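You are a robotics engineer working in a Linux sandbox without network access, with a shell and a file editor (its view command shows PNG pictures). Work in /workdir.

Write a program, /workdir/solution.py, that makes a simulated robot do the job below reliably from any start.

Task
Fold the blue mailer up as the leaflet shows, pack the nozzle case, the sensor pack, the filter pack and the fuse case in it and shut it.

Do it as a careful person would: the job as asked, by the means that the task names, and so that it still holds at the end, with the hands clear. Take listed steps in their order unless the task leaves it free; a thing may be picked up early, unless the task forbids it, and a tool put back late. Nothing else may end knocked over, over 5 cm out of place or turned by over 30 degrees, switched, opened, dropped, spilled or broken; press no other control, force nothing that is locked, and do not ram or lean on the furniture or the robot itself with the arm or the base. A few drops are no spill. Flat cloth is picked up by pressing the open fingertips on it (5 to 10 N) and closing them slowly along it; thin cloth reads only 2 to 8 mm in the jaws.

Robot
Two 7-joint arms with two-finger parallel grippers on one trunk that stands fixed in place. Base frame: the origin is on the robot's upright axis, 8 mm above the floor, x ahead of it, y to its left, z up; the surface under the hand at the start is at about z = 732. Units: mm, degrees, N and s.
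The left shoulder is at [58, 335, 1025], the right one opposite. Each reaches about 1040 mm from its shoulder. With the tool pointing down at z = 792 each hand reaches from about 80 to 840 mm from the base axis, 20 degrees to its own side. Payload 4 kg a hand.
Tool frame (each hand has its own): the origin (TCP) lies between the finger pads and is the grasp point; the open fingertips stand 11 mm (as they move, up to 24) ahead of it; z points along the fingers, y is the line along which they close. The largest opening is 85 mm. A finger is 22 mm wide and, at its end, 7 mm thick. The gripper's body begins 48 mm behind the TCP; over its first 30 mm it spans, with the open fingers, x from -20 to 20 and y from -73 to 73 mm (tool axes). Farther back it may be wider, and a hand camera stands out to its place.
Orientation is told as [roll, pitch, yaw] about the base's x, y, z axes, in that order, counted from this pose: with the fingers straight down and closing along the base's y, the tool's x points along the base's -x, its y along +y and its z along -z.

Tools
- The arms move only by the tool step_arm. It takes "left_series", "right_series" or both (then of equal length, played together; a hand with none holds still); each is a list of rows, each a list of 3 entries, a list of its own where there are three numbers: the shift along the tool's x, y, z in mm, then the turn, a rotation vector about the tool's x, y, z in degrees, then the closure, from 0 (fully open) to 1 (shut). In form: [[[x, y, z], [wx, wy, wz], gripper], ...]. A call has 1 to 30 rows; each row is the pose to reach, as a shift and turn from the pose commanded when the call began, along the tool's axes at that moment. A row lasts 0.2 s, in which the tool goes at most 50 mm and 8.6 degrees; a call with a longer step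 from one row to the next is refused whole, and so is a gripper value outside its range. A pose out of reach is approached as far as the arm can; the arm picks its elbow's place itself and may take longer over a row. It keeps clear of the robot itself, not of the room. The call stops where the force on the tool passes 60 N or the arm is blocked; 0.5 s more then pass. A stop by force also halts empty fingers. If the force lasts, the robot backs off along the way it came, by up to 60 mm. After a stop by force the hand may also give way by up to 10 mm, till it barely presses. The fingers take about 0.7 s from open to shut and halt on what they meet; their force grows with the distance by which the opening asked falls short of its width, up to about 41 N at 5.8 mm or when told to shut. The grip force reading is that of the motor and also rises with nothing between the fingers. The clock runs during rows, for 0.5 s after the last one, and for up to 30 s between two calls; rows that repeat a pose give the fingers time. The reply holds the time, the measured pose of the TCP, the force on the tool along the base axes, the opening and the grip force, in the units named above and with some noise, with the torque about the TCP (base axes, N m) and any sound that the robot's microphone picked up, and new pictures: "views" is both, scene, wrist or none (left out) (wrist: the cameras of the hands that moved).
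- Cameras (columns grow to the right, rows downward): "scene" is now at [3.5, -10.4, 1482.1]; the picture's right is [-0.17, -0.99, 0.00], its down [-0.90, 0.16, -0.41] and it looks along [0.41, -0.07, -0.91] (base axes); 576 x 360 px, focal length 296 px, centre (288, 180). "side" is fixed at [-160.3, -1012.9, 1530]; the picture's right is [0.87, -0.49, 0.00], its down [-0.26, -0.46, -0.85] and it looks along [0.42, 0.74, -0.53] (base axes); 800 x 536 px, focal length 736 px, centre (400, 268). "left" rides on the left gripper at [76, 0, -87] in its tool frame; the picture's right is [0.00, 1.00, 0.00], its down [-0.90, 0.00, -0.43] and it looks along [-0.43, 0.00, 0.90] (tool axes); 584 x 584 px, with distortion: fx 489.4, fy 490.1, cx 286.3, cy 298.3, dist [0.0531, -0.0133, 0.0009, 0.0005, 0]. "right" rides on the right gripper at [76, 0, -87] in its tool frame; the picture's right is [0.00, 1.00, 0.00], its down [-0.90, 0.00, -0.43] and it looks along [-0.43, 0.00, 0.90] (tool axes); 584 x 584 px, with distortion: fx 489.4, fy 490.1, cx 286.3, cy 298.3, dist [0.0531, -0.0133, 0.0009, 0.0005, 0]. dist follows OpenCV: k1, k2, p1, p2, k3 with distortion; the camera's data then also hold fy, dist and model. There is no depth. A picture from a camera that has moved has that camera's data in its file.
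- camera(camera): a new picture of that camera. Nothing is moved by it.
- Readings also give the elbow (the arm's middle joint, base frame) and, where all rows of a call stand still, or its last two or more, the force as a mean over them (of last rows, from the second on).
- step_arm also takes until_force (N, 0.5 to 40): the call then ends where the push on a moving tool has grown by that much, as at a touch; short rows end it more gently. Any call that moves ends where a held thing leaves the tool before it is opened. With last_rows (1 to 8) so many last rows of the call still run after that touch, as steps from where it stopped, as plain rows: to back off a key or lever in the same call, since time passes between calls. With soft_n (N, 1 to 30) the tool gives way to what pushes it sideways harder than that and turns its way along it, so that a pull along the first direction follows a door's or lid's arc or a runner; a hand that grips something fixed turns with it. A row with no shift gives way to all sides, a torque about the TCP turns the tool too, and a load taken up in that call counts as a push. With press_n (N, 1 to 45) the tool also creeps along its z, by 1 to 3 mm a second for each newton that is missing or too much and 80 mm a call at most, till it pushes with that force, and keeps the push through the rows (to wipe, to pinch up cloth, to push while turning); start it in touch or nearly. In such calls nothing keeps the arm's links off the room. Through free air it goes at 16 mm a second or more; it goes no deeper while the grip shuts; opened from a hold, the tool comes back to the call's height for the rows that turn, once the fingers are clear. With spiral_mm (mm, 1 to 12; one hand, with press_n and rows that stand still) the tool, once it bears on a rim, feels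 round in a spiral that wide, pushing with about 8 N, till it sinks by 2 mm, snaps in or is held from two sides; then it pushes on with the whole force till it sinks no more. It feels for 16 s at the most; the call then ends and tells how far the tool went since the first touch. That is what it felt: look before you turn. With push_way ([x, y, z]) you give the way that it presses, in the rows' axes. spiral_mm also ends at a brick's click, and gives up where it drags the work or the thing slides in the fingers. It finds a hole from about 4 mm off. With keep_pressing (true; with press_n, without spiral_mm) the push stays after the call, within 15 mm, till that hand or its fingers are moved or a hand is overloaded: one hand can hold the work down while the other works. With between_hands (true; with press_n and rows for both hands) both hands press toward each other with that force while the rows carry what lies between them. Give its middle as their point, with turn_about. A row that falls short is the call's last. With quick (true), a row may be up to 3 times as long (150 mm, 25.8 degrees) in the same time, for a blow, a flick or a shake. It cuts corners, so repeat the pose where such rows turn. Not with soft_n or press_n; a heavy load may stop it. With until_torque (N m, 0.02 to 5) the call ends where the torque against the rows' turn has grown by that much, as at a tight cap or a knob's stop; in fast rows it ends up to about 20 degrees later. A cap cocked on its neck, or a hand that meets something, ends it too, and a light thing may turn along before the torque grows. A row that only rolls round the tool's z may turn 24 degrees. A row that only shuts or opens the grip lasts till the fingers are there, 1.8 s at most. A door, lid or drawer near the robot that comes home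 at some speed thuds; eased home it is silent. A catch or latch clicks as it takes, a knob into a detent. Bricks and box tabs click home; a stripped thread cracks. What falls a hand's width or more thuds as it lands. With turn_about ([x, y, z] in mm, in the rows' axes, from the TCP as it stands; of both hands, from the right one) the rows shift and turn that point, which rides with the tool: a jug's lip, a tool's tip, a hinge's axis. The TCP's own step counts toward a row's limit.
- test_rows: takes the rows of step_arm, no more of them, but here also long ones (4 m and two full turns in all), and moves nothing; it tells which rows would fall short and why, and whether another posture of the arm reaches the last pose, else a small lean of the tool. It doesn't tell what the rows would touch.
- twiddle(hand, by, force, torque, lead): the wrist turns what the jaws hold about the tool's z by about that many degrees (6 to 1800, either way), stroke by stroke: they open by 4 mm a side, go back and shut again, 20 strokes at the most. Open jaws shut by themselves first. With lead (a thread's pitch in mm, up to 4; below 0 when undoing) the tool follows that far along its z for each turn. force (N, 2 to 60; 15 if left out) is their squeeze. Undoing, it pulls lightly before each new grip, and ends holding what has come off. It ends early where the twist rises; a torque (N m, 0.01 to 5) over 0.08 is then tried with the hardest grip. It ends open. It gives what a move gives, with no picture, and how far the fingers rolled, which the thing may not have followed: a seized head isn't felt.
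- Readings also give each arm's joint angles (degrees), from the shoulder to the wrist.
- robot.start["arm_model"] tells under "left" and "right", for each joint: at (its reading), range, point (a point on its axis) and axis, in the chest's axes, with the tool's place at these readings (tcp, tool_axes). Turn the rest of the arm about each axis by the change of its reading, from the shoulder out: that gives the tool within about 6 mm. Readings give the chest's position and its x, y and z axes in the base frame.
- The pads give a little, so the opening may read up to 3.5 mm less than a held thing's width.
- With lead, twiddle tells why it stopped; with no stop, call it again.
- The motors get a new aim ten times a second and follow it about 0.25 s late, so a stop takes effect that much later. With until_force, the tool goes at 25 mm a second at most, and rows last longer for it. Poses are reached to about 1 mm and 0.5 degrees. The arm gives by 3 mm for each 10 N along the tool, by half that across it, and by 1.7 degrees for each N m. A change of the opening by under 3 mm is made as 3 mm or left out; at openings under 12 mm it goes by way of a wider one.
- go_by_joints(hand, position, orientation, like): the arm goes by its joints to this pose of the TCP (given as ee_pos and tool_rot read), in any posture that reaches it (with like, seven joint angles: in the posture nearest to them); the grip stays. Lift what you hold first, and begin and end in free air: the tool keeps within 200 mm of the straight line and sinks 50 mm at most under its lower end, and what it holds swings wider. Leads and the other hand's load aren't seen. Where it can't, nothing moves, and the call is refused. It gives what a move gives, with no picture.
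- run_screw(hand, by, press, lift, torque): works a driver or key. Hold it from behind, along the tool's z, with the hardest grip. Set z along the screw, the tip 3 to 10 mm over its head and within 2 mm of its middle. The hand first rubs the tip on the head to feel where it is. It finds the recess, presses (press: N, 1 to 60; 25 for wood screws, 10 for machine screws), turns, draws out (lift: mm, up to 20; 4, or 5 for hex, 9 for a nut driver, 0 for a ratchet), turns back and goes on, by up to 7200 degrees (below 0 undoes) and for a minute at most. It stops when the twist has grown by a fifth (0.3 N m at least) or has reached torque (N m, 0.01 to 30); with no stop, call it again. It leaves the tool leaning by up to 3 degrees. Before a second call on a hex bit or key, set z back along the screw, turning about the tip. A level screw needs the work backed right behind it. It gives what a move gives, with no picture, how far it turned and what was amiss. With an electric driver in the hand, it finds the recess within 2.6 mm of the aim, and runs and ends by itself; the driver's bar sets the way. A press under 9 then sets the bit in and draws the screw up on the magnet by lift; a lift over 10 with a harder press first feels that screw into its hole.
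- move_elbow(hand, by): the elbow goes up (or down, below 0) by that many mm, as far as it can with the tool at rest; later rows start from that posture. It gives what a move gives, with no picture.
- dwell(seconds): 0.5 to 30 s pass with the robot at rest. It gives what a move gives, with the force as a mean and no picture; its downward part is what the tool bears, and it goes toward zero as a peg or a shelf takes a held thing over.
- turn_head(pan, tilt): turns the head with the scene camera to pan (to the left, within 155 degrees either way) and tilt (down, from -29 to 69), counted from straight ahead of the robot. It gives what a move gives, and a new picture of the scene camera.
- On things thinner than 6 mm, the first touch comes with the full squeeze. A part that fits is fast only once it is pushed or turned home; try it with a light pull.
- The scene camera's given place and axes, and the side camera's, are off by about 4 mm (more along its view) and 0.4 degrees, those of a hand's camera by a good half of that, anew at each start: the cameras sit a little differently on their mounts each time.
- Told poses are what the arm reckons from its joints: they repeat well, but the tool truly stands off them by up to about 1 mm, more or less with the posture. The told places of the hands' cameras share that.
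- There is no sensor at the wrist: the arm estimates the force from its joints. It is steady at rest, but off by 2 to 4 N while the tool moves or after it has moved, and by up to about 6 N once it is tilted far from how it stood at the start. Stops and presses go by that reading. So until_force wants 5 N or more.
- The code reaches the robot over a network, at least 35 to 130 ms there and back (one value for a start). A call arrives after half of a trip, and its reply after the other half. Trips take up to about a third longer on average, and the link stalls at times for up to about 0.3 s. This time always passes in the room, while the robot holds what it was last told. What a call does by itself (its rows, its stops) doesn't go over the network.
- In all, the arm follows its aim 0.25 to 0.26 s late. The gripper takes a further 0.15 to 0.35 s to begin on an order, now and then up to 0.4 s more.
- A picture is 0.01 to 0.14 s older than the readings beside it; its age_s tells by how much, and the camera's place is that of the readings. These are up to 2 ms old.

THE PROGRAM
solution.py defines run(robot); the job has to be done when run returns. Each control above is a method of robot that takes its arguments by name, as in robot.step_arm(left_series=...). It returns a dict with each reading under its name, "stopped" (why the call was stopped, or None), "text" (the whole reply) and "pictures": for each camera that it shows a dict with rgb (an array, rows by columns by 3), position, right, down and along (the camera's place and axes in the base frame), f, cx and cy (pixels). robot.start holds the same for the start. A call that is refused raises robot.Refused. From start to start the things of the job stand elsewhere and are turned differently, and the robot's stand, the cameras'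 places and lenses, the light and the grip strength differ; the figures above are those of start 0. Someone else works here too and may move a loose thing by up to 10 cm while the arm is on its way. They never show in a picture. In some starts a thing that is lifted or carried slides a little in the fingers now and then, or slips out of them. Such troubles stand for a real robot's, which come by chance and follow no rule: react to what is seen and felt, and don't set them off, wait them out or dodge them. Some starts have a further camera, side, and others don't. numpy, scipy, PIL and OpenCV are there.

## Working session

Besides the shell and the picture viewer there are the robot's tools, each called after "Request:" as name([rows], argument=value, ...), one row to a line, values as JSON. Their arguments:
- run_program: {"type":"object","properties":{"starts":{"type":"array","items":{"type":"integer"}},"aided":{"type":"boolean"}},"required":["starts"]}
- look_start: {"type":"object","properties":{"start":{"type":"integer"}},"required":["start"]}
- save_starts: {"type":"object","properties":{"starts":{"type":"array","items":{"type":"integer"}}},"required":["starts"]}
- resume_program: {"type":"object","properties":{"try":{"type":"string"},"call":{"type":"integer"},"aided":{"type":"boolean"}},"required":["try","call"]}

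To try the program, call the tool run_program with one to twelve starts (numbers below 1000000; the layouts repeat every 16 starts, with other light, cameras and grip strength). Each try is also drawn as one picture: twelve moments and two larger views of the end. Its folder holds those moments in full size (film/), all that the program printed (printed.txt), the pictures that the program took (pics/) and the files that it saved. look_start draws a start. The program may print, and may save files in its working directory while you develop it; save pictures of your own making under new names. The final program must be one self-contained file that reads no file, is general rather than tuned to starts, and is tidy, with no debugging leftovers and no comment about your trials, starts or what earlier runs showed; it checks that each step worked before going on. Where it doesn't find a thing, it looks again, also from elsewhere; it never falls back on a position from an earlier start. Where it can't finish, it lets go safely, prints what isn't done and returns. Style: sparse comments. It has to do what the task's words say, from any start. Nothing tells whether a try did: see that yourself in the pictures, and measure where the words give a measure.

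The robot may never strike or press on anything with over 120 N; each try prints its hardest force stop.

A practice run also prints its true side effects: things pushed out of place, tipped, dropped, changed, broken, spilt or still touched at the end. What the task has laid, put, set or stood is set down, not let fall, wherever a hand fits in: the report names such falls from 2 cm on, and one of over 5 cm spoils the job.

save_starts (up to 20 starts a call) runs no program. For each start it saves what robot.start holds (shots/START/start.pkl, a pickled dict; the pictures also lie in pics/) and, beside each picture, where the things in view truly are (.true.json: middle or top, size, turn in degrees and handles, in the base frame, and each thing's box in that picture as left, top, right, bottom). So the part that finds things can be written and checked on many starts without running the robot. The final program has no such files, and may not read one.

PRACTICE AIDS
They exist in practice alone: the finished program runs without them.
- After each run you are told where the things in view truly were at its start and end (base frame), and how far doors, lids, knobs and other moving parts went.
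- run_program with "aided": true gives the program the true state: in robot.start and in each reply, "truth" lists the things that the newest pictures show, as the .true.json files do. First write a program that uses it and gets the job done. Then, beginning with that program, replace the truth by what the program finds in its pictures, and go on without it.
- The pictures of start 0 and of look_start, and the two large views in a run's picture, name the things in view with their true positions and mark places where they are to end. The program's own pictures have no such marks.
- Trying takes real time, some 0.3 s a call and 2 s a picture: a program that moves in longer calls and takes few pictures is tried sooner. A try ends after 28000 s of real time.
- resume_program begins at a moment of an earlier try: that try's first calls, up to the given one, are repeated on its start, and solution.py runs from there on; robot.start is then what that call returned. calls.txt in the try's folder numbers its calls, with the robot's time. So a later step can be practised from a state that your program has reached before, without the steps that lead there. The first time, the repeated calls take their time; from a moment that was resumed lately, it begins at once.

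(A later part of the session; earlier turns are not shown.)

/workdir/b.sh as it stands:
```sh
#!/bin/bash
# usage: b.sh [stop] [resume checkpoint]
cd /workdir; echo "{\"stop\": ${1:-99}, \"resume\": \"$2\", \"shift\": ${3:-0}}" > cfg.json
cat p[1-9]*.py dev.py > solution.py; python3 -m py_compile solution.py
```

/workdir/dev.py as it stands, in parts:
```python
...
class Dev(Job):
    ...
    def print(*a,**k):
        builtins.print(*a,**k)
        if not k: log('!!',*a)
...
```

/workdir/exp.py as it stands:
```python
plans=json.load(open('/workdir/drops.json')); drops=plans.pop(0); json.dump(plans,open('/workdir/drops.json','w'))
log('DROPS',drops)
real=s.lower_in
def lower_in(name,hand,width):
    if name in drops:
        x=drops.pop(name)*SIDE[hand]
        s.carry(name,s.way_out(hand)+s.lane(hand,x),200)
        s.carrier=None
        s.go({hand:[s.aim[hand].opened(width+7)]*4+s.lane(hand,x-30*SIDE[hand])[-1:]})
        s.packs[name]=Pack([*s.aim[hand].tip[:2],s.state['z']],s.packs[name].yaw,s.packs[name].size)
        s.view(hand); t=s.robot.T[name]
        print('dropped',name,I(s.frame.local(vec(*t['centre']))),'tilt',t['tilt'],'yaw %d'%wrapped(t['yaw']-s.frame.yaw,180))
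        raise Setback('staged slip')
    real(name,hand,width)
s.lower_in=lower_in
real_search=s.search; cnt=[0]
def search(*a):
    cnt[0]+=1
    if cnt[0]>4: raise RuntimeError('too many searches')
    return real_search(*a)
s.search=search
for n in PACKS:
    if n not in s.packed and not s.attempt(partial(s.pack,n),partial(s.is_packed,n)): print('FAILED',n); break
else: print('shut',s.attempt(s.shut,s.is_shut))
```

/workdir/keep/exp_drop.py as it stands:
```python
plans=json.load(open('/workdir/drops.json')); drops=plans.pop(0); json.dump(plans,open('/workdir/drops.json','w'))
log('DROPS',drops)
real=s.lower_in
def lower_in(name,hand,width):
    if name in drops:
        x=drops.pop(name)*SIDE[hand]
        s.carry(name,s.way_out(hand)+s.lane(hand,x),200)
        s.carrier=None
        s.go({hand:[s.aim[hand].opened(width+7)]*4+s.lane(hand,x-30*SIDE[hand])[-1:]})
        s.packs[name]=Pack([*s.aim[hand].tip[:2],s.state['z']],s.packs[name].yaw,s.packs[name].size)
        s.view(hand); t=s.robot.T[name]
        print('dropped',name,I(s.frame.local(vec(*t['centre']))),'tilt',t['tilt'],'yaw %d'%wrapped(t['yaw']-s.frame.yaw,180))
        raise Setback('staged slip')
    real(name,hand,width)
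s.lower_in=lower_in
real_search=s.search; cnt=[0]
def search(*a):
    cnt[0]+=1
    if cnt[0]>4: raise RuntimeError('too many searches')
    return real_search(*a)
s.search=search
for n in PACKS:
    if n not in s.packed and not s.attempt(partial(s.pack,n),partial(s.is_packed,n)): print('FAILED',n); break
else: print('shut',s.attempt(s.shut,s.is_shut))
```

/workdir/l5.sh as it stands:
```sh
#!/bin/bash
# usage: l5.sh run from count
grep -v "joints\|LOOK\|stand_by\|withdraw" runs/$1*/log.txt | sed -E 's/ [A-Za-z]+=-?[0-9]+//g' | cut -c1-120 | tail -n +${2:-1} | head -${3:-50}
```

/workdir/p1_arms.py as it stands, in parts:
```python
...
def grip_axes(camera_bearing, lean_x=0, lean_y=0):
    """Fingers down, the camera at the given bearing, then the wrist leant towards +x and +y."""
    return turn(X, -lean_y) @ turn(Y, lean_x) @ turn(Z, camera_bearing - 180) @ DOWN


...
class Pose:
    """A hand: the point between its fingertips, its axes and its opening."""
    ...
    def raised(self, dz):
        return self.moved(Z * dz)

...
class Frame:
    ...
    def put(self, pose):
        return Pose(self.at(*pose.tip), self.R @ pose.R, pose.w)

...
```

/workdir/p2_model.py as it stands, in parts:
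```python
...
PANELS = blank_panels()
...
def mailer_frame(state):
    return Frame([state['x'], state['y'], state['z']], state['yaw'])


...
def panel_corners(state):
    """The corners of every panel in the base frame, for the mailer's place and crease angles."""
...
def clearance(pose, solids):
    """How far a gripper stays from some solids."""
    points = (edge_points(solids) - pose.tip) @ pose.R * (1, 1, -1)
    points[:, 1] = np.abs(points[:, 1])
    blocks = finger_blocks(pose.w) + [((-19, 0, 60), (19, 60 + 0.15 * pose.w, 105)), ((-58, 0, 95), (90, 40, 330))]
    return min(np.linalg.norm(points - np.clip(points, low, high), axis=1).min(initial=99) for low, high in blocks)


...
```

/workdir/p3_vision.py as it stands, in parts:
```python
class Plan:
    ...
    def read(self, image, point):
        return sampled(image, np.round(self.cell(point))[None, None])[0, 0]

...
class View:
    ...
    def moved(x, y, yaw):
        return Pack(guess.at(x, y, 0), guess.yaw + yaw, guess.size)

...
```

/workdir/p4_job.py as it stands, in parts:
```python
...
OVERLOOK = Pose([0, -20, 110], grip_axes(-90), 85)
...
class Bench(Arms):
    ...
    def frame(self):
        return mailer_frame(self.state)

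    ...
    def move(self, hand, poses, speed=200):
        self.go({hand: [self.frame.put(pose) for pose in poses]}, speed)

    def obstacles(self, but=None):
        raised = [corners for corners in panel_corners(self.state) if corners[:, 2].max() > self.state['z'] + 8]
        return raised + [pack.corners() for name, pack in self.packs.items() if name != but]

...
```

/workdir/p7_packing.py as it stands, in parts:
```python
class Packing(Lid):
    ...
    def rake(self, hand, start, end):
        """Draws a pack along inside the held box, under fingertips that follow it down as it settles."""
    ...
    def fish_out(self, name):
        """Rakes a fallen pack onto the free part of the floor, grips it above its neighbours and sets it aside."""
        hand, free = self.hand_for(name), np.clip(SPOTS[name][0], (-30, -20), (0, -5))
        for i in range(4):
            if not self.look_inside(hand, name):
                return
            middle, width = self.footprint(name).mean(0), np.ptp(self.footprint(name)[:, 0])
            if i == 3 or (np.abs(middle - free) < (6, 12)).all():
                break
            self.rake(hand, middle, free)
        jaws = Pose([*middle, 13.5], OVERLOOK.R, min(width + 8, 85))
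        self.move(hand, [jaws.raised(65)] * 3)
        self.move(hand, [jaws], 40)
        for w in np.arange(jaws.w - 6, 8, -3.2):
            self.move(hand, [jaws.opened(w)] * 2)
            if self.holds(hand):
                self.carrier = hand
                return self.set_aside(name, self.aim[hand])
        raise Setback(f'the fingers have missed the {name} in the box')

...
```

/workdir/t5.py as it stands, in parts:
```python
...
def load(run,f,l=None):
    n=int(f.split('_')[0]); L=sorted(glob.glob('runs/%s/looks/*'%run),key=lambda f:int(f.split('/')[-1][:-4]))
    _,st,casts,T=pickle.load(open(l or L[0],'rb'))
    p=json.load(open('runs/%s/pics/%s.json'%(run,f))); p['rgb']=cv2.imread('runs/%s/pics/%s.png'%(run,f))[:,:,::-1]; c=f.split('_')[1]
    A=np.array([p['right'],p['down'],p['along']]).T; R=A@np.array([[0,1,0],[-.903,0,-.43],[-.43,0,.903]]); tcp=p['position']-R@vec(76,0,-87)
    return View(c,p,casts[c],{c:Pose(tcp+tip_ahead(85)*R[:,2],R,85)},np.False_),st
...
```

```bash
cd /workdir && wc -l runs/105_start15/log.txt; cat runs/105_start15/printed.txt | cut -c1-200 | head -30; ./l5.sh 105 1 110
```

```text
663 runs/105_start15/log.txt
dropped sensor pack -66,-18,37 tilt 61 yaw 79
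Setback: staged slip
dropped filter pack 43,-22,27 tilt 0 yaw 2
Setback: staged slip
Setback: the filter pack has slipped out of the fingers
Setback: the fingers cannot get at the filter pack
Setback: the filter pack has slipped out of the fingers
Setback: the nozzle case has slipped out of the fingers
Setback: the fingers cannot get at the nozzle case
FAILED filter pack
DROPS {'sensor pack': 85, 'filter pack': 40, 'fuse case': 65}
293 t499 travel:4 |l -334.6,-26.5,105.4 w85.0 F0,-0,-0 M0,-0 y-0
  SEE 294 l noz 426,335 e-1,1
295 t500 travel:4 |l -334.6,-27.2,40.9 w52.5 F1,-1,-1 M0,-0 y-0
  SEE 296 l noz 426,334 e-1,0
297 t501 travel:4 |l -333.8,-27.7,30.9 w52.5 F0,0,1 M0,-0 y-0
298 t503 pick:22 |l -334.5,-28.0,5.6 w52.5 F1,-0,-0 M0,-0 y-0
299 t504 pick:23 |l -334.3,-27.7,6.0 w35.9 F1,-1,-1 M0,-0 y-0
    ~~ 303 nozzle case 426,334,750 -> 440,-41,822 tilt 0
    ~~ 304 nozzle case 440,-41,822 -> 465,-40,822 tilt 0
304 t512 carry:3 |l 41.1,4.9,78.2 w35.9 F1,0,-0 M1,-0 y-0
  SLIDE -1.5 0.8,0.4,-1.8 tilt 0
    ~~ 308 nozzle case 465,-40,822 -> 464,-42,761 tilt 0
308 t514 carry:3 |l 40.9,3.4,17.1 w35.9 F1,-0,0 M-1,-1 y-0
309 t515 carry:3 |l 41.6,3.2,9.0 w35.9 F2,0,-0 M-1,-1 y-0
310 t518 put_in:13 |l 41.1,3.1,78.3 w41.2 F0,-1,-1 M2,-1 y1
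311 t520 travel:4 |l 0.3,-19.2,110.2 w85.0 F0,1,0 M2,-1 y1
312 t521 look_inside:3 |l 0.3,-19.1,110.1 w85.0 F0,1,0 M2,-1 y1
  SEE 315 l noz 465,-44 e1,-0
316 t523 put_in:20 |l -160.7,-40.0,199.8 w85.0 F1,-1,1 M-0,-0 y0
  SEE 321 s fil 462,-331 e-0,-0 sen 537,320 e-3,-0
322 t538 travel:4 |l -322.9,87.6,106.0 w85.0 F-0,0,1 M-0,0 y0
  SEE 323 l sen 540,321 e-0,1
324 t540 travel:4 |l -321.0,88.8,41.4 w44.1 F0,-1,-0 M-0,0 y0
  SEE 325 l sen 540,321 e0,1
326 t541 travel:4 |l -321.1,89.6,30.8 w44.1 F0,-1,-0 M-0,0 y0
327 t542 pick:22 |l -321.5,89.4,5.8 w44.1 F-0,-0,-0 M-0,0 y0
328 t544 pick:23 |l -321.3,89.6,6.6 w27.9 F0,-1,-1 M-0,0 y0
    ~~ 329 sensor pack 540,320,751 -> 437,82,823 tilt 0
329 t549 carry:3 |l -85.6,-19.8,78.6 w27.9 F0,-1,-1 M-0,0 y0
    ~~ 330 sensor pack 437,82,823 -> 440,62,779 tilt 61
330 t552 lower_in:5 |l -55.7,-19.4,77.8 w25.6 F0,-1,-1 M-0,-1 y0
!! dropped sensor pack -66,-18,37 tilt 61 yaw 79
!! Setback: staged slip
  SEE 338 s fil 462,-332 e0,-1
340 t574 travel:4 |l -0.2,-19.7,109.5 w85.0 F0,0,-0 M-0,-0 y0
341 t575 look_inside:3 |l -0.2,-19.5,110.0 w85.0 F-0,-0,-1 M-0,-0 y0
  SEE 344 l noz 465,-44 e2,0 MISSED sensor pack
345 t578 approach:2 |r 103.5,-5.0,137.9 w60.5 F1,-1,-1 M-0,-1 y0
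350 t580 press:2 |r 104.2,-4.4,62.4 w60.5 F-1,-2,-2 M-1,-1 y0
351 t582 press:6 |r 103.2,-4.5,55.7 w62.8 F-0,-4,26 M-1,-1 y0
352 t583 press:6 |r 102.8,-4.4,55.6 w64.5 F-0,-4,32 M-1,-1 y0
    ~~ 356 sensor pack 440,63,779 -> 441,65,754 tilt 0
356 t586 rake:5 |l -74.9,-10.4,55.0 w0.0 F1,1,-0 M-2,-1 y0
    ~~ 357 sensor pack 441,65,754 -> 448,31,753 tilt 0
358 t594 rake:10 |l -31.2,-4.5,88.1 w0.0 F1,-0,-1 M-2,-1 y0
359 t596 release_box:2 |r 101.9,-4.5,124.4 w63.6 F-1,0,-0 M-2,-1 y0
360 t597 travel:4 |r 158.0,-15.3,230.0 w85.0 F-1,-0,0 M-2,-1 y0
361 t599 travel:4 |l 0.2,-19.7,109.2 w85.0 F-0,-1,1 M-2,-1 y0
362 t600 look_inside:3 |l 0.2,-19.7,109.3 w85.0 F-0,-1,1 M-2,-1 y0
  SEE 365 l sen 450,32 e2,2 noz 465,-44 e1,0
366 t602 fish_out:11 |l -35.1,-8.2,77.9 w53.1 F2,-0,1 M-1,-0 y-0
367 t604 fish_out:12 |l -35.2,-8.0,13.2 w53.1 F1,-1,0 M-1,-0 y-0
368 t606 fish_out:14 |l -35.2,-9.1,13.0 w48.3 F-0,-1,-0 M-1,-0 y-0
369 t607 fish_out:14 |l -35.3,-9.1,12.5 w44.3 F-0,-1,-1 M-1,-0 y-0
370 t609 fish_out:14 |l -35.5,-9.1,13.1 w41.2 F0,-1,-2 M-1,-0 y-0
371 t610 fish_out:14 |l -35.5,-9.1,12.7 w38.4 F0,-1,-2 M-1,-0 y-0
372 t612 fish_out:14 |l -35.5,-9.1,13.3 w35.3 F-0,-1,-1 M-1,1 y-0
373 t613 fish_out:14 |l -35.6,-9.1,13.2 w31.5 F-1,-1,-0 M-1,-0 y-0
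374 t614 fish_out:14 |l -35.5,-9.2,13.2 w28.8 F-0,-1,0 M-1,1 y-0
375 t616 fish_out:14 |l -35.6,-9.2,13.2 w27.9 F-0,-1,-1 M-1,1 y-0
    ~~ 376 sensor pack 448,31,754 -> 596,223,751 tilt 0
376 t622 carry:3 |l -222.2,144.6,9.3 w27.9 F-1,-1,6 M-1,1 y-0
377 t624 set_aside:12 |l -222.7,144.2,117.1 w85.0 F1,1,1 M-1,1 y-0
  SEE 378 l sen 596,223 e0,0
379 t625 travel:4 |l -221.3,144.4,104.6 w85.0 F1,-0,0 M-1,1 y-0
  SEE 380 l sen 596,223 e-0,0
381 t626 travel:4 |l -221.2,143.8,40.7 w44.3 F1,0,0 M-1,1 y-0
  SEE 382 l sen 596,224 e0,1
383 t628 travel:4 |l -223.1,144.2,30.0 w44.3 F0,0,1 M-1,1 y-0
384 t629 pick:22 |l -222.2,144.9,4.7 w44.3 F-0,-0,0 M-1,1 y-0
385 t630 pick:23 |l -222.4,144.7,5.4 w27.9 F-0,-0,-1 M-1,1 y-0
    ~~ 389 sensor pack 596,223,751 -> 460,39,823 tilt 0
389 t635 carry:3 |l -41.5,3.2,77.8 w27.9 F1,-1,-0 M-0,1 y-0
  SLIDE -3.3 -0.2,0.5,-3.2 tilt 0
    ~~ 393 sensor pack 461,39,823 -> 458,39,762 tilt 0
393 t638 carry:3 |l -40.9,-0.2,16.5 w27.9 F0,-0,0 M1,-0 y-0
394 t639 carry:3 |l -40.9,0.0,9.1 w27.9 F0,-0,-0 M1,-0 y-0
395 t641 put_in:13 |l -41.5,1.3,77.8 w33.6 F0,-0,0 M1,-0 y-0
396 t643 travel:4 |l 0.7,-20.1,110.1 w85.0 F1,0,-0 M1,-0 y-0
397 t644 approach:2 |l -3.2,4.0,79.1 w0.0 F0,-1,1 M1,-0 y-0
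399 t646 spread_packs:5 |l -3.5,3.9,8.3 w0.0 F1,0,1 M1,-0 y-0
    ~~ 400 nozzle case 464,-44,753 -> 464,-59,753 tilt 0
    ~~ 400 sensor pack 458,39,754 -> 457,58,754 tilt 0
400 t650 spread_packs:6 |l -3.2,3.4,78.9 w44.7 F1,1,0 M-0,-0 y-0
401 t651 travel:4 |l 0.7,-19.7,109.7 w84.8 F0,-0,-1 M-0,-0 y-0
402 t652 look_inside:3 |l 0.6,-19.6,109.5 w84.8 F0,-0,-1 M-0,-0 y-0
  SEE 405 l sen 459,60 e2,2 noz 466,-59 e2,0
406 t655 put_in:20 |l -159.9,-40.6,199.5 w84.8 F1,-1,-0 M-0,0 y-0
  SEE 411 s fil 462,-332 e0,-1
412 t668 travel:4 |r 328.9,-9.3,105.1 w85.0 F-1,2,0 M-0,1 y-0
  SEE 413 r fil 463,-331 e1,0
414 t669 travel:4 |r 328.7,-8.2,41.0 w72.5 F-1,0,-0 M-0,1 y-0
  SEE 415 r fil 463,-331 e1,0
416 t670 travel:4 |r 328.8,-7.8,31.1 w72.5 F-1,1,1 M-0,1 y-0
417 t672 pick:22 |r 329.1,-8.1,5.4 w72.5 F-0,0,-1 M-0,1 y-0
418 t673 pick:23 |r 329.0,-8.5,6.5 w55.6 F-1,2,-1 M-0,1 y-0
    ~~ 419 filter pack 462,-332,751 -> 441,-43,821 tilt 1
419 t679 carry:3 |r 40.0,-20.5,76.7 w55.6 F-1,0,-1 M-0,1 y-0
    ~~ 420 filter pack 441,-43,821 -> 439,-46,769 tilt 0
420 t681 lower_in:5 |r 10.8,-20.1,76.7 w53.1 F-1,2,0 M-0,1 y-0
!! dropped filter pack 43,-22,27 tilt 0 yaw 2
!! Setback: staged slip
430 t704 travel:4 |r 0.2,-20.4,108.8 w84.4 F-1,-0,0 M-0,1 y-0
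431 t704 look_inside:3 |r 0.1,-20.5,108.9 w84.4 F-1,-0,0 M-0,1 y-0
  SEE 434 r sen 457,59 e0,1 fil 445,-47 e6,-1 MISSED nozzle case
435 t707 approach:2 |l -102.6,-4.5,137.9 w60.5 F-0,0,-0 M-0,1 y-0
437 t708 press:2 |l -102.6,-5.5,62.6 w60.5 F0,0,-1 M-0,1 y-0
438 t710 press:6 |l -101.5,-4.3,57.1 w63.2 F-2,-3,27 M1,1 y-0
439 t711 press:6 |l -101.4,-4.3,57.0 w64.5 F-2,-3,32 M1,1 y-0
```

```bash
cd /workdir && cat p2_model.py | head -60; ls runs/105_start15/pics | head -80 | tr '\n' ' '
```

```text
# The mailer's frame: origin under the middle of its base, x along its length, y towards the lid.
CARD = 2.8
PACKS = {'nozzle case': (62, 36, 16), 'sensor pack': (72, 28, 17), 'filter pack': (56, 36, 16),
         'fuse case': (54, 42, 16)}
PACK_HUES = {'nozzle case': (22, 8), 'sensor pack': (49, 8), 'filter pack': (140, 25), 'fuse case': (0, 10)}
LABEL_MARGIN = 6.5
BOX_MIDDLE = (-4, 4)
# Where each pack is set down in the box, and whether it is gripped by its ends.
SPOTS = {'nozzle case': ((41, 4), False), 'sensor pack': ((-42, 4), False), 'filter pack': ((-4, 26), True),
         'fuse case': ((-4, -17), True)}


def both_halves(points):
    return points + [(-x, y) for x, y in points]


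def blank_panels():
    """Each panel's parent, a point on its crease, the way it runs from there and its flat outline."""
    panels = {
        'base': (None, (0, 0), Y, both_halves([(98, -56.5), (98, 56.5)])),
        'front': ('base', (0, -56.5), -Y, both_halves([(95, -113.5), (95, -56.5)])),
        'back': ('base', (0, 56.5), Y, both_halves([(95, 56.5), (95, 113.5)])),
        'lid': ('back', (0, 113.5), Y, both_halves([(87, 113.5), (87, 222.8)])),
        'flap': ('lid', (0, 222.8), Y, both_halves([(83, 222.8), (83, 257), (77, 268), (66, 274)])),
    }
    for hand, side in SIDE.items():
        for part, parent, outline in (
                ('outer', 'base', [(98, -58.5), (155.6, -58.5), (155.6, 58.5), (98, 58.5)]),
                ('top', hand + ' outer', [(155.6, -54.5), (162.2, -54.5), (162.2, 54.5), (155.6, 54.5)]),
                ('inner', hand + ' top', [(162.2, -54.5), (217.8, -51), (217.8, 51), (162.2, 54.5)]),
                ('front ear', 'front', [(95, -112.5), (123, -110.5), (148, -95), (148, -59), (95, -59)]),
                ('back ear', 'back', [(95, 112.5), (123, 110.5), (148, 95), (148, 59), (95, 59)]),
                ('wing', 'lid', [(87, 116), (94, 116.5), (103, 121), (113, 129.5), (123, 142.5), (135.2, 163.5),
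                                 (135.2, 200), (87, 217.5)])):
            panels[f'{hand} {part}'] = (parent, (outline[0][0] * side, 0), X * side,
                                        [(x * side, y) for x, y in outline])
    return panels


PANELS = blank_panels()
EARS = [name for name in PANELS if 'ear' in name]
CORNERS = {name: np.array([(x, y, z) for x, y in panel[3] for z in (0, CARD)]) for name, panel in PANELS.items()}


def mailer_frame(state):
    return Frame([state['x'], state['y'], state['z']], state['yaw'])


def over_base(state, place, margin=0):
    return (np.abs(mailer_frame(state).local(place.origin)[:2]) < vec(98, 56.5) + margin).all()


def panel_corners(state):
    """The corners of every panel in the base frame, for the mailer's place and crease angles."""
    frame = mailer_frame(state)
    placed = {None: (frame.R, frame.origin)}
    for name, (parent, crease, out, _) in PANELS.items():
        R, origin = placed[parent]
1003_scene.json 1003_scene.png 1004_left.json 1004_left.png 1005_right.json 1005_right.png 1013_left.json 1013_left.png 1015_left.json 1015_left.png 1017_left.json 1017_left.png 1023_left.json 1023_left.png 1026_scene.json 1026_scene.png 1027_left.json 1027_left.png 1028_right.json 1028_right.png 1030_scene.json 1030_scene.png 1035_scene.json 1035_scene.png 1036_left.json 1036_left.png 1037_right.json 1037_right.png 1039_right.json 1039_right.png 1041_right.json 1041_right.png 1045_scene.json 1045_scene.png 1046_left.json 1046_left.png 1047_right.json 1047_right.png 1049_scene.json 1049_scene.png 1050_left.json 1050_left.png 1051_right.json 1051_right.png 1057_scene.json 1057_scene.png 1058_left.json 1058_left.png 1059_right.json 1059_right.png 1063_scene.json 1063_scene.png 1064_left.json 1064_left.png 1065_right.json 1065_right.png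 1067_left.json 1067_left.png 1069_left.json 1069_left.png 1073_scene.json 1073_scene.png 1074_left.json 1074_left.png 1075_right.json 1075_right.png 1077_scene.json 1077_scene.png 1078_left.json 1078_left.png 1079_right.json 1079_right.png 1085_scene.json 1085_scene.png 1090_scene.json 1090_scene.png 1091_left.json 1091_left.png 1092_right.json 1092_right.png 
```

```bash
cd /workdir && ./l5.sh 105 111 130 | sed -E 's/ M-?[0-9]+,-?[0-9]+ y-?[0-9]+//'
```

```text
443 t714 rake:5 |r 45.1,-16.2,52.8 w0.0 F-1,3,1
    ~~ 444 filter pack 439,-46,769 -> 441,-27,766 tilt 31
445 t722 rake:10 |r -3.0,-5.5,88.7 w0.0 F-1,1,-1
446 t723 release_box:2 |l -101.6,-5.1,126.7 w64.9 F0,1,-0
447 t725 travel:4 |l -162.1,-4.2,229.7 w84.8 F0,0,-1
448 t726 travel:4 |r 0.9,-19.0,102.4 w65.9 F-0,1,-1
449 t727 look_inside:3 |r 0.9,-19.1,108.8 w85.0 F-1,2,-1
  SEE 452 r sen 457,58 e0,1 fil 445,-29 e4,1 MISSED nozzle case
453 t729 approach:2 |l -103.1,-4.2,137.8 w60.1 F1,-1,-0
455 t730 press:2 |l -103.0,-4.9,62.5 w60.1 F-1,1,1
456 t732 press:6 |l -101.8,-4.5,56.7 w63.6 F-2,-3,27
457 t733 press:6 |l -101.7,-4.5,56.5 w64.5 F-2,-4,32
461 t735 rake:5 |r 26.4,-14.6,52.1 w0.0 F0,0,0
463 t744 rake:10 |r -3.0,-4.3,88.2 w0.0 F-1,0,-1
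464 t746 release_box:2 |l -102.0,-5.7,126.8 w65.5 F0,1,-1
465 t747 travel:4 |l -161.6,-5.7,229.4 w84.8 F0,0,-0
466 t750 travel:4 |r 0.1,-19.6,110.1 w85.0 F1,0,-0
467 t750 look_inside:3 |r -0.0,-19.6,110.0 w85.0 F0,0,-1
  SEE 470 r sen 457,58 e0,1 fil 446,-29 e5,1 MISSED nozzle case
471 t753 approach:2 |l -103.0,-5.5,137.7 w60.1 F-0,1,-0
473 t754 press:2 |l -102.4,-5.7,62.6 w60.1 F1,0,0
474 t756 press:6 |l -102.1,-4.5,56.4 w62.8 F-1,-3,27
475 t757 press:6 |l -102.0,-4.6,56.2 w64.0 F-2,-3,32
479 t759 rake:5 |r 24.9,-14.4,54.8 w0.0 F0,0,1
481 t768 rake:10 |r -4.5,-5.1,88.5 w0.0 F-1,-1,-1
482 t769 release_box:2 |l -102.5,-5.1,126.5 w65.1 F1,1,-0
483 t771 travel:4 |l -162.2,-5.4,230.0 w84.8 F-1,-0,0
484 t772 travel:4 |r 0.4,-20.1,104.8 w71.6 F0,2,-2
485 t773 look_inside:3 |r 0.2,-20.1,109.7 w85.0 F0,2,-1
  SEE 488 r sen 458,58 e-0,1 fil 446,-28 e5,1 MISSED nozzle case
489 t775 fish_out:11 |r 25.0,-13.9,78.5 w68.5 F-0,2,0
490 t777 fish_out:12 |r 24.3,-13.6,18.0 w69.5 F1,0,9
491 t778 fish_out:14 |r 26.1,-13.3,18.0 w64.5 F1,-0,10
492 t786 carry:3 |r 226.2,137.6,9.0 w62.8 F-2,1,-1
!! Setback: the filter pack has slipped out of the fingers
  SEE 498 s
499 t800 travel:4 |r 225.6,136.8,106.2 w85.0 F-1,1,-0
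  SEE 500 r MISSED filter pack
501 t801 travel:4 |r 225.1,136.5,232.1 w85.0 F-1,1,-1
  SEE 502 r fus 665,-323 e-0,2 MISSED filter pack
507 t806 travel:4 |r 158.0,-15.9,231.4 w85.0 F-2,1,-1
  SEE 508 r sen 457,60 e-1,3 MISSED filter pack
510 t814 travel:4 |r 0.7,-20.1,110.5 w85.0 F-1,1,-1
  SEE 511 r sen 458,57 e-0,0 fil 446,-26 e5,1
513 t823 travel:4 |r 157.8,-15.6,231.1 w85.0 F-1,0,1
515 t831 travel:4 |r 17.5,-15.0,230.3 w85.0 F-2,1,-1
  SEE 516 r sen 458,58 e-0,1 fil 443,-25 e2,2
517 t835 pull_clear:12 |r 16.9,-14.0,28.6 w0.0 F-0,1,4
518 t836 press:2 |r 16.8,-13.9,28.4 w0.0 F0,-2,9
519 t837 press:6 |r 16.5,-13.6,27.7 w0.0 F3,-3,26
520 t839 pull_clear:14 |r -22.2,-14.3,14.1 w0.0 F-1,2,0
521 t841 pull_clear:15 |r -22.0,-14.1,103.3 w0.0 F-1,-0,-1
522 t842 pull_clear:17 |r -22.0,-13.6,103.0 w85.0 F-0,0,-0
  SEE 526 r sen 457,57 e0,1 fil 446,-30 e5,-2
527 t845 travel:4 |r 21.2,-13.6,230.3 w85.0 F-1,2,-1
  SEE 528 r sen 457,57 e0,1 fil 443,-25 e2,3
529 t848 pull_clear:12 |r 21.2,-13.2,29.6 w0.0 F1,-1,10
530 t849 press:2 |r 21.1,-13.1,29.2 w0.0 F1,-1,16
531 t850 press:6 |r 20.0,-12.7,28.5 w0.0 F4,-4,32
532 t853 pull_clear:14 |r -17.8,-9.9,14.3 w0.0 F-3,-1,-0
533 t855 pull_clear:15 |r -18.4,-9.9,103.1 w0.0 F1,0,-1
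534 t856 pull_clear:17 |r -18.4,-10.4,103.2 w85.0 F-2,-0,-1
  SEE 538 r sen 457,56 e0,1 fil 447,-28 e4,-0
539 t859 travel:4 |r 18.1,-13.2,230.7 w85.0 F-1,1,0
  SEE 540 r sen 457,56 e-0,1 fil 444,-26 e1,2
541 t862 pull_clear:12 |r 18.5,-12.9,28.3 w0.0 F-1,1,8
542 t863 press:2 |r 18.3,-12.7,28.0 w0.0 F1,-1,14
543 t864 press:6 |r 18.5,-12.6,27.8 w0.0 F3,-4,29
544 t867 pull_clear:14 |r -20.6,-11.1,13.9 w0.0 F-0,-0,-0
545 t869 pull_clear:15 |r -21.5,-10.8,103.5 w0.0 F-2,-0,-0
546 t870 pull_clear:17 |r -20.9,-10.7,102.9 w85.0 F-2,0,-1
  SEE 550 r sen 458,56 e1,1 fil 449,-30 e5,-2
551 t873 travel:4 |r 19.4,-11.8,229.6 w85.0 F-1,0,-1
  SEE 552 r sen 457,55 e0,0 fil 445,-26 e1,2
553 t877 pull_clear:12 |r 19.2,-10.7,28.3 w0.0 F-2,-2,7
554 t877 press:2 |r 19.2,-10.6,28.1 w0.0 F0,-4,13
555 t878 press:6 |r 19.2,-10.7,27.5 w0.0 F4,-7,28
556 t881 pull_clear:14 |r -20.4,-8.8,14.4 w0.0 F-1,0,0
557 t883 pull_clear:15 |r -20.5,-8.7,103.6 w0.0 F-3,2,-1
558 t884 pull_clear:17 |r -20.4,-9.0,103.5 w85.0 F1,1,-0
  SEE 562 r sen 458,55 e-0,1 fil 449,-29 e4,-0
563 t887 travel:4 |r 18.6,-11.9,231.1 w85.0 F-0,1,-2
  SEE 564 r sen 458,55 e-0,1 fil 447,-26 e2,3
565 t891 pull_clear:12 |r 18.7,-11.1,27.7 w0.0 F-1,0,4
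566 t891 press:2 |r 18.4,-11.0,27.4 w0.0 F1,-1,9
567 t892 press:6 |r 18.6,-11.0,26.9 w0.0 F4,-5,26
568 t894 pull_clear:14 |r -20.9,-9.8,12.9 w0.0 F-0,1,-0
569 t896 pull_clear:15 |r -21.2,-8.9,103.9 w0.0 F0,2,-1
570 t897 pull_clear:17 |r -21.6,-9.1,96.7 w67.6 F-1,2,-1
  SEE 574 r sen 458,53 e1,1 fil 448,-31 e4,-0
575 t904 travel:4 |r 18.4,-12.6,230.4 w85.0 F1,0,1
  SEE 576 r sen 457,53 e-0,1 fil 441,-28 e-3,3 noz 469,-71 e0,0
577 t910 travel:4 |r 14.8,-20.1,231.4 w85.0 F-1,0,-1
  SEE 578 r sen 458,53 e1,1 fil 446,-28 e2,3
579 t915 pull_clear:12 |r 15.5,-20.5,26.6 w0.0 F-2,0,2
580 t916 press:2 |r 15.8,-20.4,26.4 w0.0 F-1,-1,9
581 t917 press:6 |r 15.9,-20.5,26.0 w0.0 F2,-5,24
582 t919 pull_clear:14 |r -22.9,-29.8,13.3 w0.0 F-1,-0,1
583 t921 pull_clear:15 |r -23.6,-29.7,103.9 w0.0 F-1,2,-1
584 t922 pull_clear:17 |r -23.5,-29.0,103.5 w85.0 F-0,1,0
  SEE 588 r sen 456,51 e0,1 fil 448,-36 e6,-2
589 t926 travel:4 |r 19.8,-12.0,229.9 w85.0 F0,-0,-1
  SEE 590 r sen 456,51 e0,1 fil 443,-32 e1,2 noz 469,-74 e0,0
591 t929 pull_clear:12 |r 20.3,-11.2,27.8 w0.0 F1,2,7
592 t930 press:2 |r 20.2,-11.0,27.7 w0.0 F2,-0,12
593 t931 press:6 |r 19.9,-11.0,26.9 w0.0 F4,-3,27
594 t934 pull_clear:14 |r -19.1,-17.1,14.0 w0.0 F-1,-0,-1
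595 t935 pull_clear:15 |r -19.0,-17.7,104.7 w0.0 F0,0,-1
596 t936 pull_clear:17 |r -19.9,-17.5,103.9 w84.8 F-2,2,-1
  SEE 600 r sen 456,49 e-0,1 fil 445,-37 e4,-1
601 t939 travel:4 |r 19.1,-14.4,231.0 w84.8 F-1,2,0
  SEE 602 r sen 455,49 e-1,1 fil 442,-34 e1,2 noz 468,-77 e-1,0
603 t942 pull_clear:12 |r 19.5,-14.1,27.4 w0.0 F0,1,3
604 t943 press:2 |r 19.5,-14.0,27.1 w0.0 F1,-1,9
605 t944 press:6 |r 19.2,-14.0,26.8 w0.0 F3,-3,22
606 t946 pull_clear:14 |r -19.0,-22.5,13.6 w0.0 F-0,2,0
607 t947 pull_clear:15 |r -20.1,-22.0,104.3 w0.0 F-2,1,0
608 t949 pull_clear:17 |r -19.7,-22.0,103.8 w85.0 F-1,1,-0
  SEE 612 r sen 454,47 e-1,0 fil 444,-39 e5,-1
!! Setback: the fingers cannot get at the filter pack
  SEE 619 s
621 t971 travel:4 |r 0.1,-20.4,110.2 w85.0 F-1,1,0
622 t972 look_inside:3 |r 0.4,-20.4,110.5 w85.0 F-1,1,0
  SEE 625 r sen 455,48 e-0,1 fil 443,-37 e4,1 noz 468,-79 e-1,1
626 t974 approach:2 |l -103.1,-5.0,138.1 w60.9 F1,-0,-1
628 t976 press:2 |l -102.3,-5.2,62.8 w60.9 F0,-0,-0
629 t978 press:6 |l -101.1,-4.4,56.8 w62.4 F-1,-3,26
630 t978 press:6 |l -101.0,-4.2,56.6 w64.0 F-2,-4,32
634 t981 rake:5 |r 22.8,-14.9,54.8 w0.0 F-2,2,0
636 t989 rake:10 |r -3.5,-5.8,87.9 w0.0 F-1,1,-2
```

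```bash
cd /workdir && cat ed.py | head -30; python3 - <<'E'
import re
s=open('p7_packing.py').read()
old=s[s.index("            self.rake(hand, middle, free)\n"):s.index("        jaws = Pose([*middle, 13.5]")]
new='''            # A pack that leans on another does not follow the rake, and is pushed off it from behind.
            way = X * (free - middle)[0]
            behind = Pose([*middle, 23], OVERLOOK.R, 0).moved(-np.sign(way) * (width / 2 + 12))
            if i == 1 and clearance(self.frame.put(behind), self.obstacles(but=name)) > 1:
                self.move(hand, [behind.raised(60)] * 4 + [behind, behind.moved(way), behind.moved(way + 60 * Z)], 60)
            else:
                self.rake(hand, middle, free)
'''
s=s.replace(old,new).replace("for i in range(4):\n            if not self.look_inside","for i in range(5):\n            if not self.look_inside").replace("if i == 3 or","if i == 4 or")
open('p7_packing.py','w').write(s)
E
echo '[{"filter pack":40,"fuse case":65}]' > drops.json; cp keep/exp_drop.py exp.py; ./b.sh 99 runs/074_start15/cp10.pkl; sed -n 60,125p p2_model.py
```

```text
def sub(f,a,b):
    s=open(f).read(); assert s.count(a)==1,(f,a,s.count(a)); open(f,'w').write(s.replace(a,b))
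def fn(f,name,new):
    """replace a def (method or function) by new text"""
    import re
    s=open(f).read(); m=re.search(r'^( *)def '+name+r'\(.*?(?=\n\n+(?:\1|)(?:def |class |@|[A-Z_]+ = )|\n*\Z)',s,re.S|re.M); assert m,name
    open(f,'w').write(s[:m.start()]+new.strip('\n')+s[m.end():])
        R, origin = placed[parent]
        pivot, bent = vec(*crease, CARD / 2), R @ turn((out[1], -out[0], 0), state[name])
        placed[name] = bent, origin + (R - bent) @ pivot
    return [CORNERS[name] @ placed[name][0].T + placed[name][1] for name in PANELS]


class Pack(Frame):
    """A pack as it lies: the middle of its underside, its yaw, and its length, width and height."""

    def __init__(self, origin, yaw, size):
        super().__init__(origin, yaw)
        self.size = vec(*size)

    def corners(self):
        return np.vstack([rectangle(self, *self.size[:2], z) for z in (0, self.size[2])])


def rectangle(place, length, width, z=0):
    return np.array([place.at(i * length / 2, j * width / 2, z) for i, j in ((1, 1), (1, -1), (-1, -1), (-1, 1))])


def edge_points(solids):
    """Points along the edges and diagonals of solids that are given by their corners."""
    ends = np.array([pair for corners in solids for pair in itertools.combinations(corners, 2)]).reshape(-1, 2, 3)
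    return np.linspace(ends[:, 0], ends[:, 1], 30).reshape(-1, 3)


def finger_blocks(w):
    """One finger as blocks, by their low and high corners: across the pad, outwards, and back from the tip."""
    pad = w / 2
    return [((-11, pad, 0), (11, pad + 7, 38)), ((-7, pad, 6), (7, pad + 12.5, 44)),
            ((-14, pad, 44), (14, pad + 31, 60))]


def finger_corners(pose):
    return [pose.tip + np.array(list(itertools.product(*zip(*block)))) * (1, sign, -1) @ pose.R.T
            for block in finger_blocks(pose.w) for sign in (1, -1)]


def clearance(pose, solids):
    """How far a gripper stays from some solids."""
    points = (edge_points(solids) - pose.tip) @ pose.R * (1, 1, -1)
    points[:, 1] = np.abs(points[:, 1])
    blocks = finger_blocks(pose.w) + [((-19, 0, 60), (19, 60 + 0.15 * pose.w, 105)), ((-58, 0, 95), (90, 40, 330))]
    return min(np.linalg.norm(points - np.clip(points, low, high), axis=1).min(initial=99) for low, high in blocks)


class Crease:
    """A hinge through point; its panel runs along out when flat and folds towards up."""

    def __init__(self, point, out, up=Z):
        self.point, self.out, self.up = np.array(point, float), out, up

    def along(self, angle):
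        return cosd(angle) * self.out + sind(angle) * self.up

    def behind(self, angle):
        return self.along(angle - 90)

    def face(self, angle, radius):
        return self.point + radius * self.along(angle) + 1.3 * self.behind(angle)

    def finger(self, corner, slope):
        """Shut fingers that rise at slope from their leading corner, with the camera behind them."""
        x, z = self.behind(slope), -self.along(slope)
        return Pose(corner + 11 * x, np.array([x, np.cross(z, x), z]).T, 0)
```

Request:
resume_program(try="074_start15", call=292, aided=true)

```text
start 15: the program ran to its end; ended at 1469 s after 725 calls; force stops 0; side effects: none; picture: runs/106_start15/film.png
truly, at the start (base frame, mm): blue mailer middle [530.0, -27.0, 744.0], turned -130.0 degrees; nozzle case middle [427.0, 334.0, 750.0], turned -32.0 degrees; blue mailer inside top [533.0, -30.0, 745.0], turned -130.0 degrees; sensor pack middle [428.0, 240.0, 751.0], turned -134.0 degrees; filter pack middle [462.0, -331.0, 750.0], turned 120.0 degrees; fuse case middle [665.0, -325.0, 750.0], turned -69.0 degrees; blue mailer right back ear middle [516.0, -172.0, 744.0], turned to 0.0 degrees (shut 90.0, open 0.0); blue mailer right lid wing middle [589.0, -219.0, 744.0], turned to 0.0 degrees (shut 90.0, open 0.0); blue mailer right inner wall middle [406.0, -172.0, 744.0], turned to 0.0 degrees (shut 90.0, open 0.0); blue mailer right wall top middle [427.0, -148.0, 744.0], turned to 0.0 degrees (shut 90.0, open 0.0); blue mailer right outer wall middle [447.0, -124.0, 744.0], turned to -0.0 degrees (shut 90.0, open 0.0); blue mailer back wall middle [594.0, -82.0, 744.0], turned to -0.0 degrees (shut 90.0, open 0.0); blue mailer left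 front ear middle [544.0, 118.0, 744.0], turned to -0.0 degrees (shut 90.0, open 0.0); blue mailer lid middle [658.0, -136.0, 744.0], turned to -0.0 degrees (shut 90.0, open 0.0); blue mailer right front ear middle [388.0, -64.0, 744.0], turned to -0.0 degrees (shut 90.0, open 0.0); blue mailer front wall middle [465.0, 28.0, 744.0], turned to 0.0 degrees (shut 90.0, open 0.0)
truly, at the end (base frame, mm): blue mailer middle [447.0, 29.0, 744.0], turned -89.0 degrees; nozzle case middle [450.0, -27.0, 753.0], turned -180.0 degrees; blue mailer inside top [451.0, 29.0, 745.0], turned -89.0 degrees; sensor pack middle [449.0, 90.0, 754.0], turned -178.0 degrees; filter pack middle [554.0, 320.0, 750.0], turned -9.0 degrees; fuse case middle [665.0, -325.0, 750.0], turned -69.0 degrees; blue mailer left lid wing middle [512.0, 118.0, 859.0], turned to 87.9 degrees (shut 90.0, open 0.0); blue mailer right lid wing middle [516.0, -57.0, 860.0], turned to 89.3 degrees (shut 90.0, open 0.0); blue mailer left wall top middle [445.0, 124.0, 801.0], turned to 91.2 degrees (shut 90.0, open 0.0); blue mailer right wall top middle [449.0, -66.0, 800.0], turned to 92.7 degrees (shut 90.0, open 0.0); blue mailer tuck flap middle [549.0, 31.0, 919.0], turned to 51.4 degrees (shut 90.0, open 0.0); blue mailer left outer wall middle [445.0, 127.0, 772.0], turned to 89.5 degrees (shut 90.0, open 0.0); blue mailer right outer wall middle [449.0, -70.0, 772.0], turned to 89.5 degrees (shut 90.0, open 0.0); blue mailer left inner wall middle [445.0, 120.0, 772.0], turned to 88.1 degrees (shut 90.0, open 0.0); blue mailer right inner wall middle [449.0, -63.0, 772.0], turned to 86.6 degrees (shut 90.0, open 0.0); blue mailer right front ear middle [418.0, -67.0, 771.0], turned to 89.5 degrees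 (shut 90.0, open 0.0)
truly, parts that move: blue mailer right back ear turns from 90 (shut) to 0 (open) degrees: 0 at the start, 0 to 89.5 on the way, 89.5 at the end; blue mailer right lid wing turns from 90 (shut) to 0 (open) degrees: 0 at the start, 0 to 90.2 on the way, 89.3 at the end; blue mailer right inner wall turns from 90 (shut) to 0 (open) degrees: 0 at the start, 0 to 86.6 on the way, 86.6 at the end; blue mailer right wall top turns from 90 (shut) to 0 (open) degrees: 0 at the start, 0 to 92.9 on the way, 92.7 at the end; blue mailer right outer wall turns from 90 (shut) to 0 (open) degrees: -0 at the start, -0 to 90.4 on the way, 89.5 at the end; blue mailer back wall turns from 90 (shut) to 0 (open) degrees: -0 at the start, -0 to 89.6 on the way, 89.6 at the end; blue mailer left front ear turns from 90 (shut) to 0 (open) degrees: -0 at the start, -0 to 90 on the way, 89.5 at the end; blue mailer lid turns from 90 (shut) to 0 (open) degrees: -0 at the start, -29.6 to -0 on the way, -29.4 at the end
dropped filter pack 41,-19,27 tilt 0 yaw 0
Setback: staged slip
Setback: the filter pack has slipped out of the fingers
Setback: the fingers cannot get at the filter pack
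Setback: the filter pack has slipped out of the fingers
Setback: the fingers cannot get at the filter pack
Setback: a pose is out of reach
FAILED filter pack
```

```bash
cd /workdir && n=$(./l5.sh 106 1 1000 | grep -n "staged slip" | cut -d: -f1); ./l5.sh 106 $n 1000 | sed -E 's/ M-?[0-9]+,-?[0-9]+ y-?[0-9]+//' | grep -v "travel:\|press:\|approach:\|release_box\|look_inside:3\|pull_clear" | head -70
```

```text
!! Setback: staged slip
  SEE 371 s fil 444,-41 e2,-0
  SEE 377 r fil 448,-43 e6,-2 sen 462,61 e1,1 MISSED nozzle case
386 t625 rake:5 |r 43.8,-13.2,52.9 w0.0 F-1,2,-1
    ~~ 387 filter pack 442,-41,769 -> 443,-27,764 tilt 25
388 t634 rake:10 |r -3.2,-5.3,89.6 w0.0 F-1,2,0
  SEE 395 r sen 462,61 e-0,1 fil 449,-26 e6,1 MISSED nozzle case
405 t647 rake:5 |r 26.6,-10.6,53.8 w0.0 F-1,3,0
407 t656 rake:10 |r -3.7,-4.2,88.4 w0.0 F-2,2,-1
  SEE 414 r sen 462,61 e-0,1 fil 448,-25 e5,1 MISSED nozzle case
423 t670 rake:5 |r 25.4,-12.9,53.5 w0.0 F-2,1,1
425 t678 rake:10 |r -3.7,-6.2,89.6 w0.0 F0,1,-2
  SEE 432 r sen 462,61 e-0,1 fil 448,-25 e4,-0 MISSED nozzle case
441 t692 rake:5 |r 25.1,-13.5,52.6 w0.0 F-1,1,1
443 t700 rake:10 |r -3.4,-6.2,90.1 w0.0 F-2,0,-1
  SEE 450 r sen 462,61 e0,1 fil 449,-24 e5,0 MISSED nozzle case
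451 t709 fish_out:17 |r 23.2,-10.0,77.3 w68.5 F-1,0,-1
452 t711 fish_out:18 |r 24.2,-10.1,17.9 w70.3 F2,-0,11
453 t712 fish_out:20 |r 23.7,-9.1,17.6 w64.9 F0,0,10
454 t718 carry:3 |r 222.1,141.6,5.3 w62.4 F-0,2,-0
!! Setback: the filter pack has slipped out of the fingers
  SEE 460 s
  SEE 462 r MISSED filter pack
  SEE 464 r fus 665,-324 e0,1 MISSED filter pack
  SEE 470 r sen 462,64 e-0,4 MISSED filter pack
  SEE 473 r sen 462,61 e0,1 fil 448,-22 e4,0
  SEE 478 r sen 462,61 e-0,1 fil 446,-19 e2,3
  SEE 488 r sen 461,57 e0,1 fil 449,-28 e5,-2
  SEE 490 r sen 461,57 e-0,1 fil 446,-23 e2,3
  SEE 492 r sen 461,57 e-0,1 fil 446,-23 e2,3
  SEE 502 r sen 461,56 e0,1 fil 449,-30 e5,-2
  SEE 504 r sen 461,56 e-0,1 fil 445,-25 e1,3 noz 469,-62 e-1,1
  SEE 506 r sen 461,56 e-0,1 fil 446,-26 e2,2
  SEE 516 r sen 460,52 e-0,1 fil 449,-36 e6,-2
  SEE 518 r sen 459,52 e-1,1 fil 444,-31 e1,3
  SEE 520 r sen 459,52 e-1,1 fil 445,-31 e2,3
  SEE 530 r sen 460,49 e-0,1 fil 450,-40 e6,-2
  SEE 532 r sen 459,49 e-1,1 noz 470,-70 e0,1 fil 441,-35 e-3,3
  SEE 534 r sen 459,49 e-1,1 fil 446,-35 e2,3
  SEE 544 r sen 459,45 e1,1 fil 451,-46 e7,-2
!! Setback: the fingers cannot get at the filter pack
  SEE 551 s fil 451,-46 e7,-2
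  SEE 557 r sen 458,45 e0,1 fil 448,-44 e4,0 MISSED nozzle case
566 t869 rake:5 |r 25.3,-9.9,53.1 w0.0 F-1,2,0
568 t877 rake:10 |r -3.8,-3.8,89.7 w0.0 F0,0,-0
  SEE 575 r sen 459,45 e1,2 fil 448,-42 e5,1 MISSED nozzle case
584 t892 rake:5 |r 23.5,-8.6,52.9 w0.0 F-1,1,-0
586 t900 rake:10 |r -3.8,-3.1,89.4 w0.0 F-2,1,-1
  SEE 593 r sen 459,45 e-0,2 fil 448,-42 e5,1 MISSED nozzle case
603 t916 rake:5 |r 25.0,-10.8,51.8 w0.0 F-1,-0,-1
605 t924 rake:10 |r -2.3,-4.9,89.7 w0.0 F-1,1,-0
  SEE 612 r sen 459,44 e1,1 fil 448,-42 e5,1 MISSED nozzle case
621 t940 rake:5 |r 23.6,-8.6,52.3 w0.0 F-1,1,-1
623 t949 rake:10 |r -3.4,-3.5,88.5 w0.0 F-1,0,1
  SEE 630 r sen 459,44 e-0,1 fil 448,-42 e4,1 MISSED nozzle case
631 t958 fish_out:17 |r 22.2,-10.8,79.8 w70.3 F-0,0,-1
632 t960 fish_out:18 |r 21.7,-10.9,18.3 w71.2 F0,0,7
633 t962 fish_out:20 |r 23.5,-10.5,18.1 w65.5 F2,-0,5
634 t963 fish_out:20 |r 23.6,-10.3,18.2 w63.2 F2,1,6
635 t969 carry:3 |r 218.0,145.3,7.3 w61.5 F0,1,1
!! Setback: the filter pack has slipped out of the fingers
  SEE 641 s
  SEE 643 r MISSED filter pack
  SEE 645 r fus 665,-324 e0,1 MISSED filter pack
  SEE 651 r sen 458,46 e-1,3 MISSED filter pack
  SEE 654 r sen 459,44 e-0,1 fil 447,-39 e4,1
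  SEE 659 r sen 459,43 e-0,0 fil 445,-38 e2,2
  SEE 669 r sen 459,44 e1,2 fil 449,-41 e5,-1
  SEE 671 r sen 458,43 e0,1 fil 445,-37 e1,3
  SEE 681 r sen 459,42 e-0,1 fil 448,-41 e3,-1
```

```bash
cd /workdir && cat dev.py | sed -n 1,200p | grep -n "resume\|pickle" | head; cat p[1-9]*.py > /tmp/sol.py; python3 - <<'E'
import sys,pickle; sys.path.insert(0,'/tmp')
from sol import *
import sol
d=pickle.load(open('/workdir/runs/074_start15/cp10.pkl','rb'))
print(type(d), list(d)[:20])
st=d['state']; print({k:round(v) for k,v in st.items() if isinstance(k,str)})
fr=mailer_frame(st)
for x in (60,65,69,72,75,78):
    p=fr.put(Pose([x,-11,23],OVERLOOK.R,0))
    print(x,[(n,round(clearance(p,[c]),1)) for n,c in zip(PANELS,panel_corners(st)) if clearance(p,[c])<6])
print(-np.sign(X*-30.)*42)
E
```

```text
4:import pickle, os, json, sys, time
56:            os.makedirs('looks',exist_ok=True); pickle.dump((before,s.state,s.casts,T),open('looks/%03d.pkl'%s.robot.n,'wb'))
70:    saved=pickle.load(open('/workdir/'+CFG['resume'],'rb')) if robot.start['clock']>1 else None
81:    def save(i): log('== SAVED %d call %d'%(i,job.robot.n)); pickle.dump(dict(i=i,n=job.robot.n,T=job.robot.T,job=enc({k:v for k,v in job.__dict__.items() if k not in('robot','last','views') and not callable(v)})),open('cp%d.pkl'%i,'wb'))
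88:            pickle.dump(dict(i=i,n=job.robot.n,T=job.robot.T,job=enc({k:v for k,v in job.__dict__.items() if k not in('robot','last','views')})),open('cp%d.pkl'%i,'wb'))
95:        Arms.wait(job,.5); pickle.dump(dict(i=i+1,n=job.robot.n,T=job.robot.T,job=enc({k:v for k,v in job.__dict__.items() if k not in('robot','last','views')})),open('cp%d.pkl'%(i+1),'wb'))
<class 'dict'> ['i', 'n', 'T', 'job']Traceback (most recent call last):
  File "<stdin>", line 6, in <module>
KeyError: 'state'
```

```bash
cd /workdir && python3 - <<'E'
import sys,pickle; sys.path.insert(0,'/tmp')
from sol import *
d=pickle.load(open('/workdir/runs/074_start15/cp10.pkl','rb'))
st=d['job']['state']; print({k:round(v) for k,v in st.items() if isinstance(k,str)})
fr=mailer_frame(st)
for R,t in ((OVERLOOK.R,'x'),(grip_axes(-90,-12),'lean')):
  for x in (60,65,69,72,75,78):
    p=fr.put(Pose([x,-11,23],R,0))
    print(t,x,[(n,round(clearance(p,[c]),1)) for n,c in zip(PANELS,panel_corners(st)) if clearance(p,[c])<6])
E
```

```text
{'base': 0, 'front': 92, 'back': 89, 'lid': -29, 'flap': 54, 'left outer': 90, 'left top': 90, 'left inner': 90, 'left front ear': 90, 'left back ear': 90, 'left wing': 98, 'right outer': 90, 'right top': 90, 'right inner': 90, 'right front ear': 90, 'right back ear': 90, 'right wing': 93, 'x': 460, 'y': 0, 'z': 742, 'yaw': -89}
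x 60 [('right wing', np.float64(0.0))]
x 65 [('right wing', np.float64(0.0))]
x 69 [('right wing', np.float64(0.0))]
x 72 [('right inner', np.float64(5.5)), ('right wing', np.float64(0.0))]
x 75 [('right top', np.float64(3.9)), ('right inner', np.float64(2.5)), ('right wing', np.float64(0.0))]
x 78 [('right top', np.float64(0.9)), ('right inner', np.float64(0.0)), ('right front ear', np.float64(3.1)), ('right wing', np.float64(0.0))]
lean 60 [('right wing', np.float64(4.2))]
lean 65 [('right wing', np.float64(0.0))]
lean 69 [('right wing', np.float64(0.0))]
lean 72 [('right wing', np.float64(0.0))]
lean 75 [('right inner', np.float64(4.1)), ('right wing', np.float64(0.0))]
lean 78 [('right inner', np.float64(1.2)), ('right front ear', np.float64(4.6)), ('right wing', np.float64(0.0))]
```

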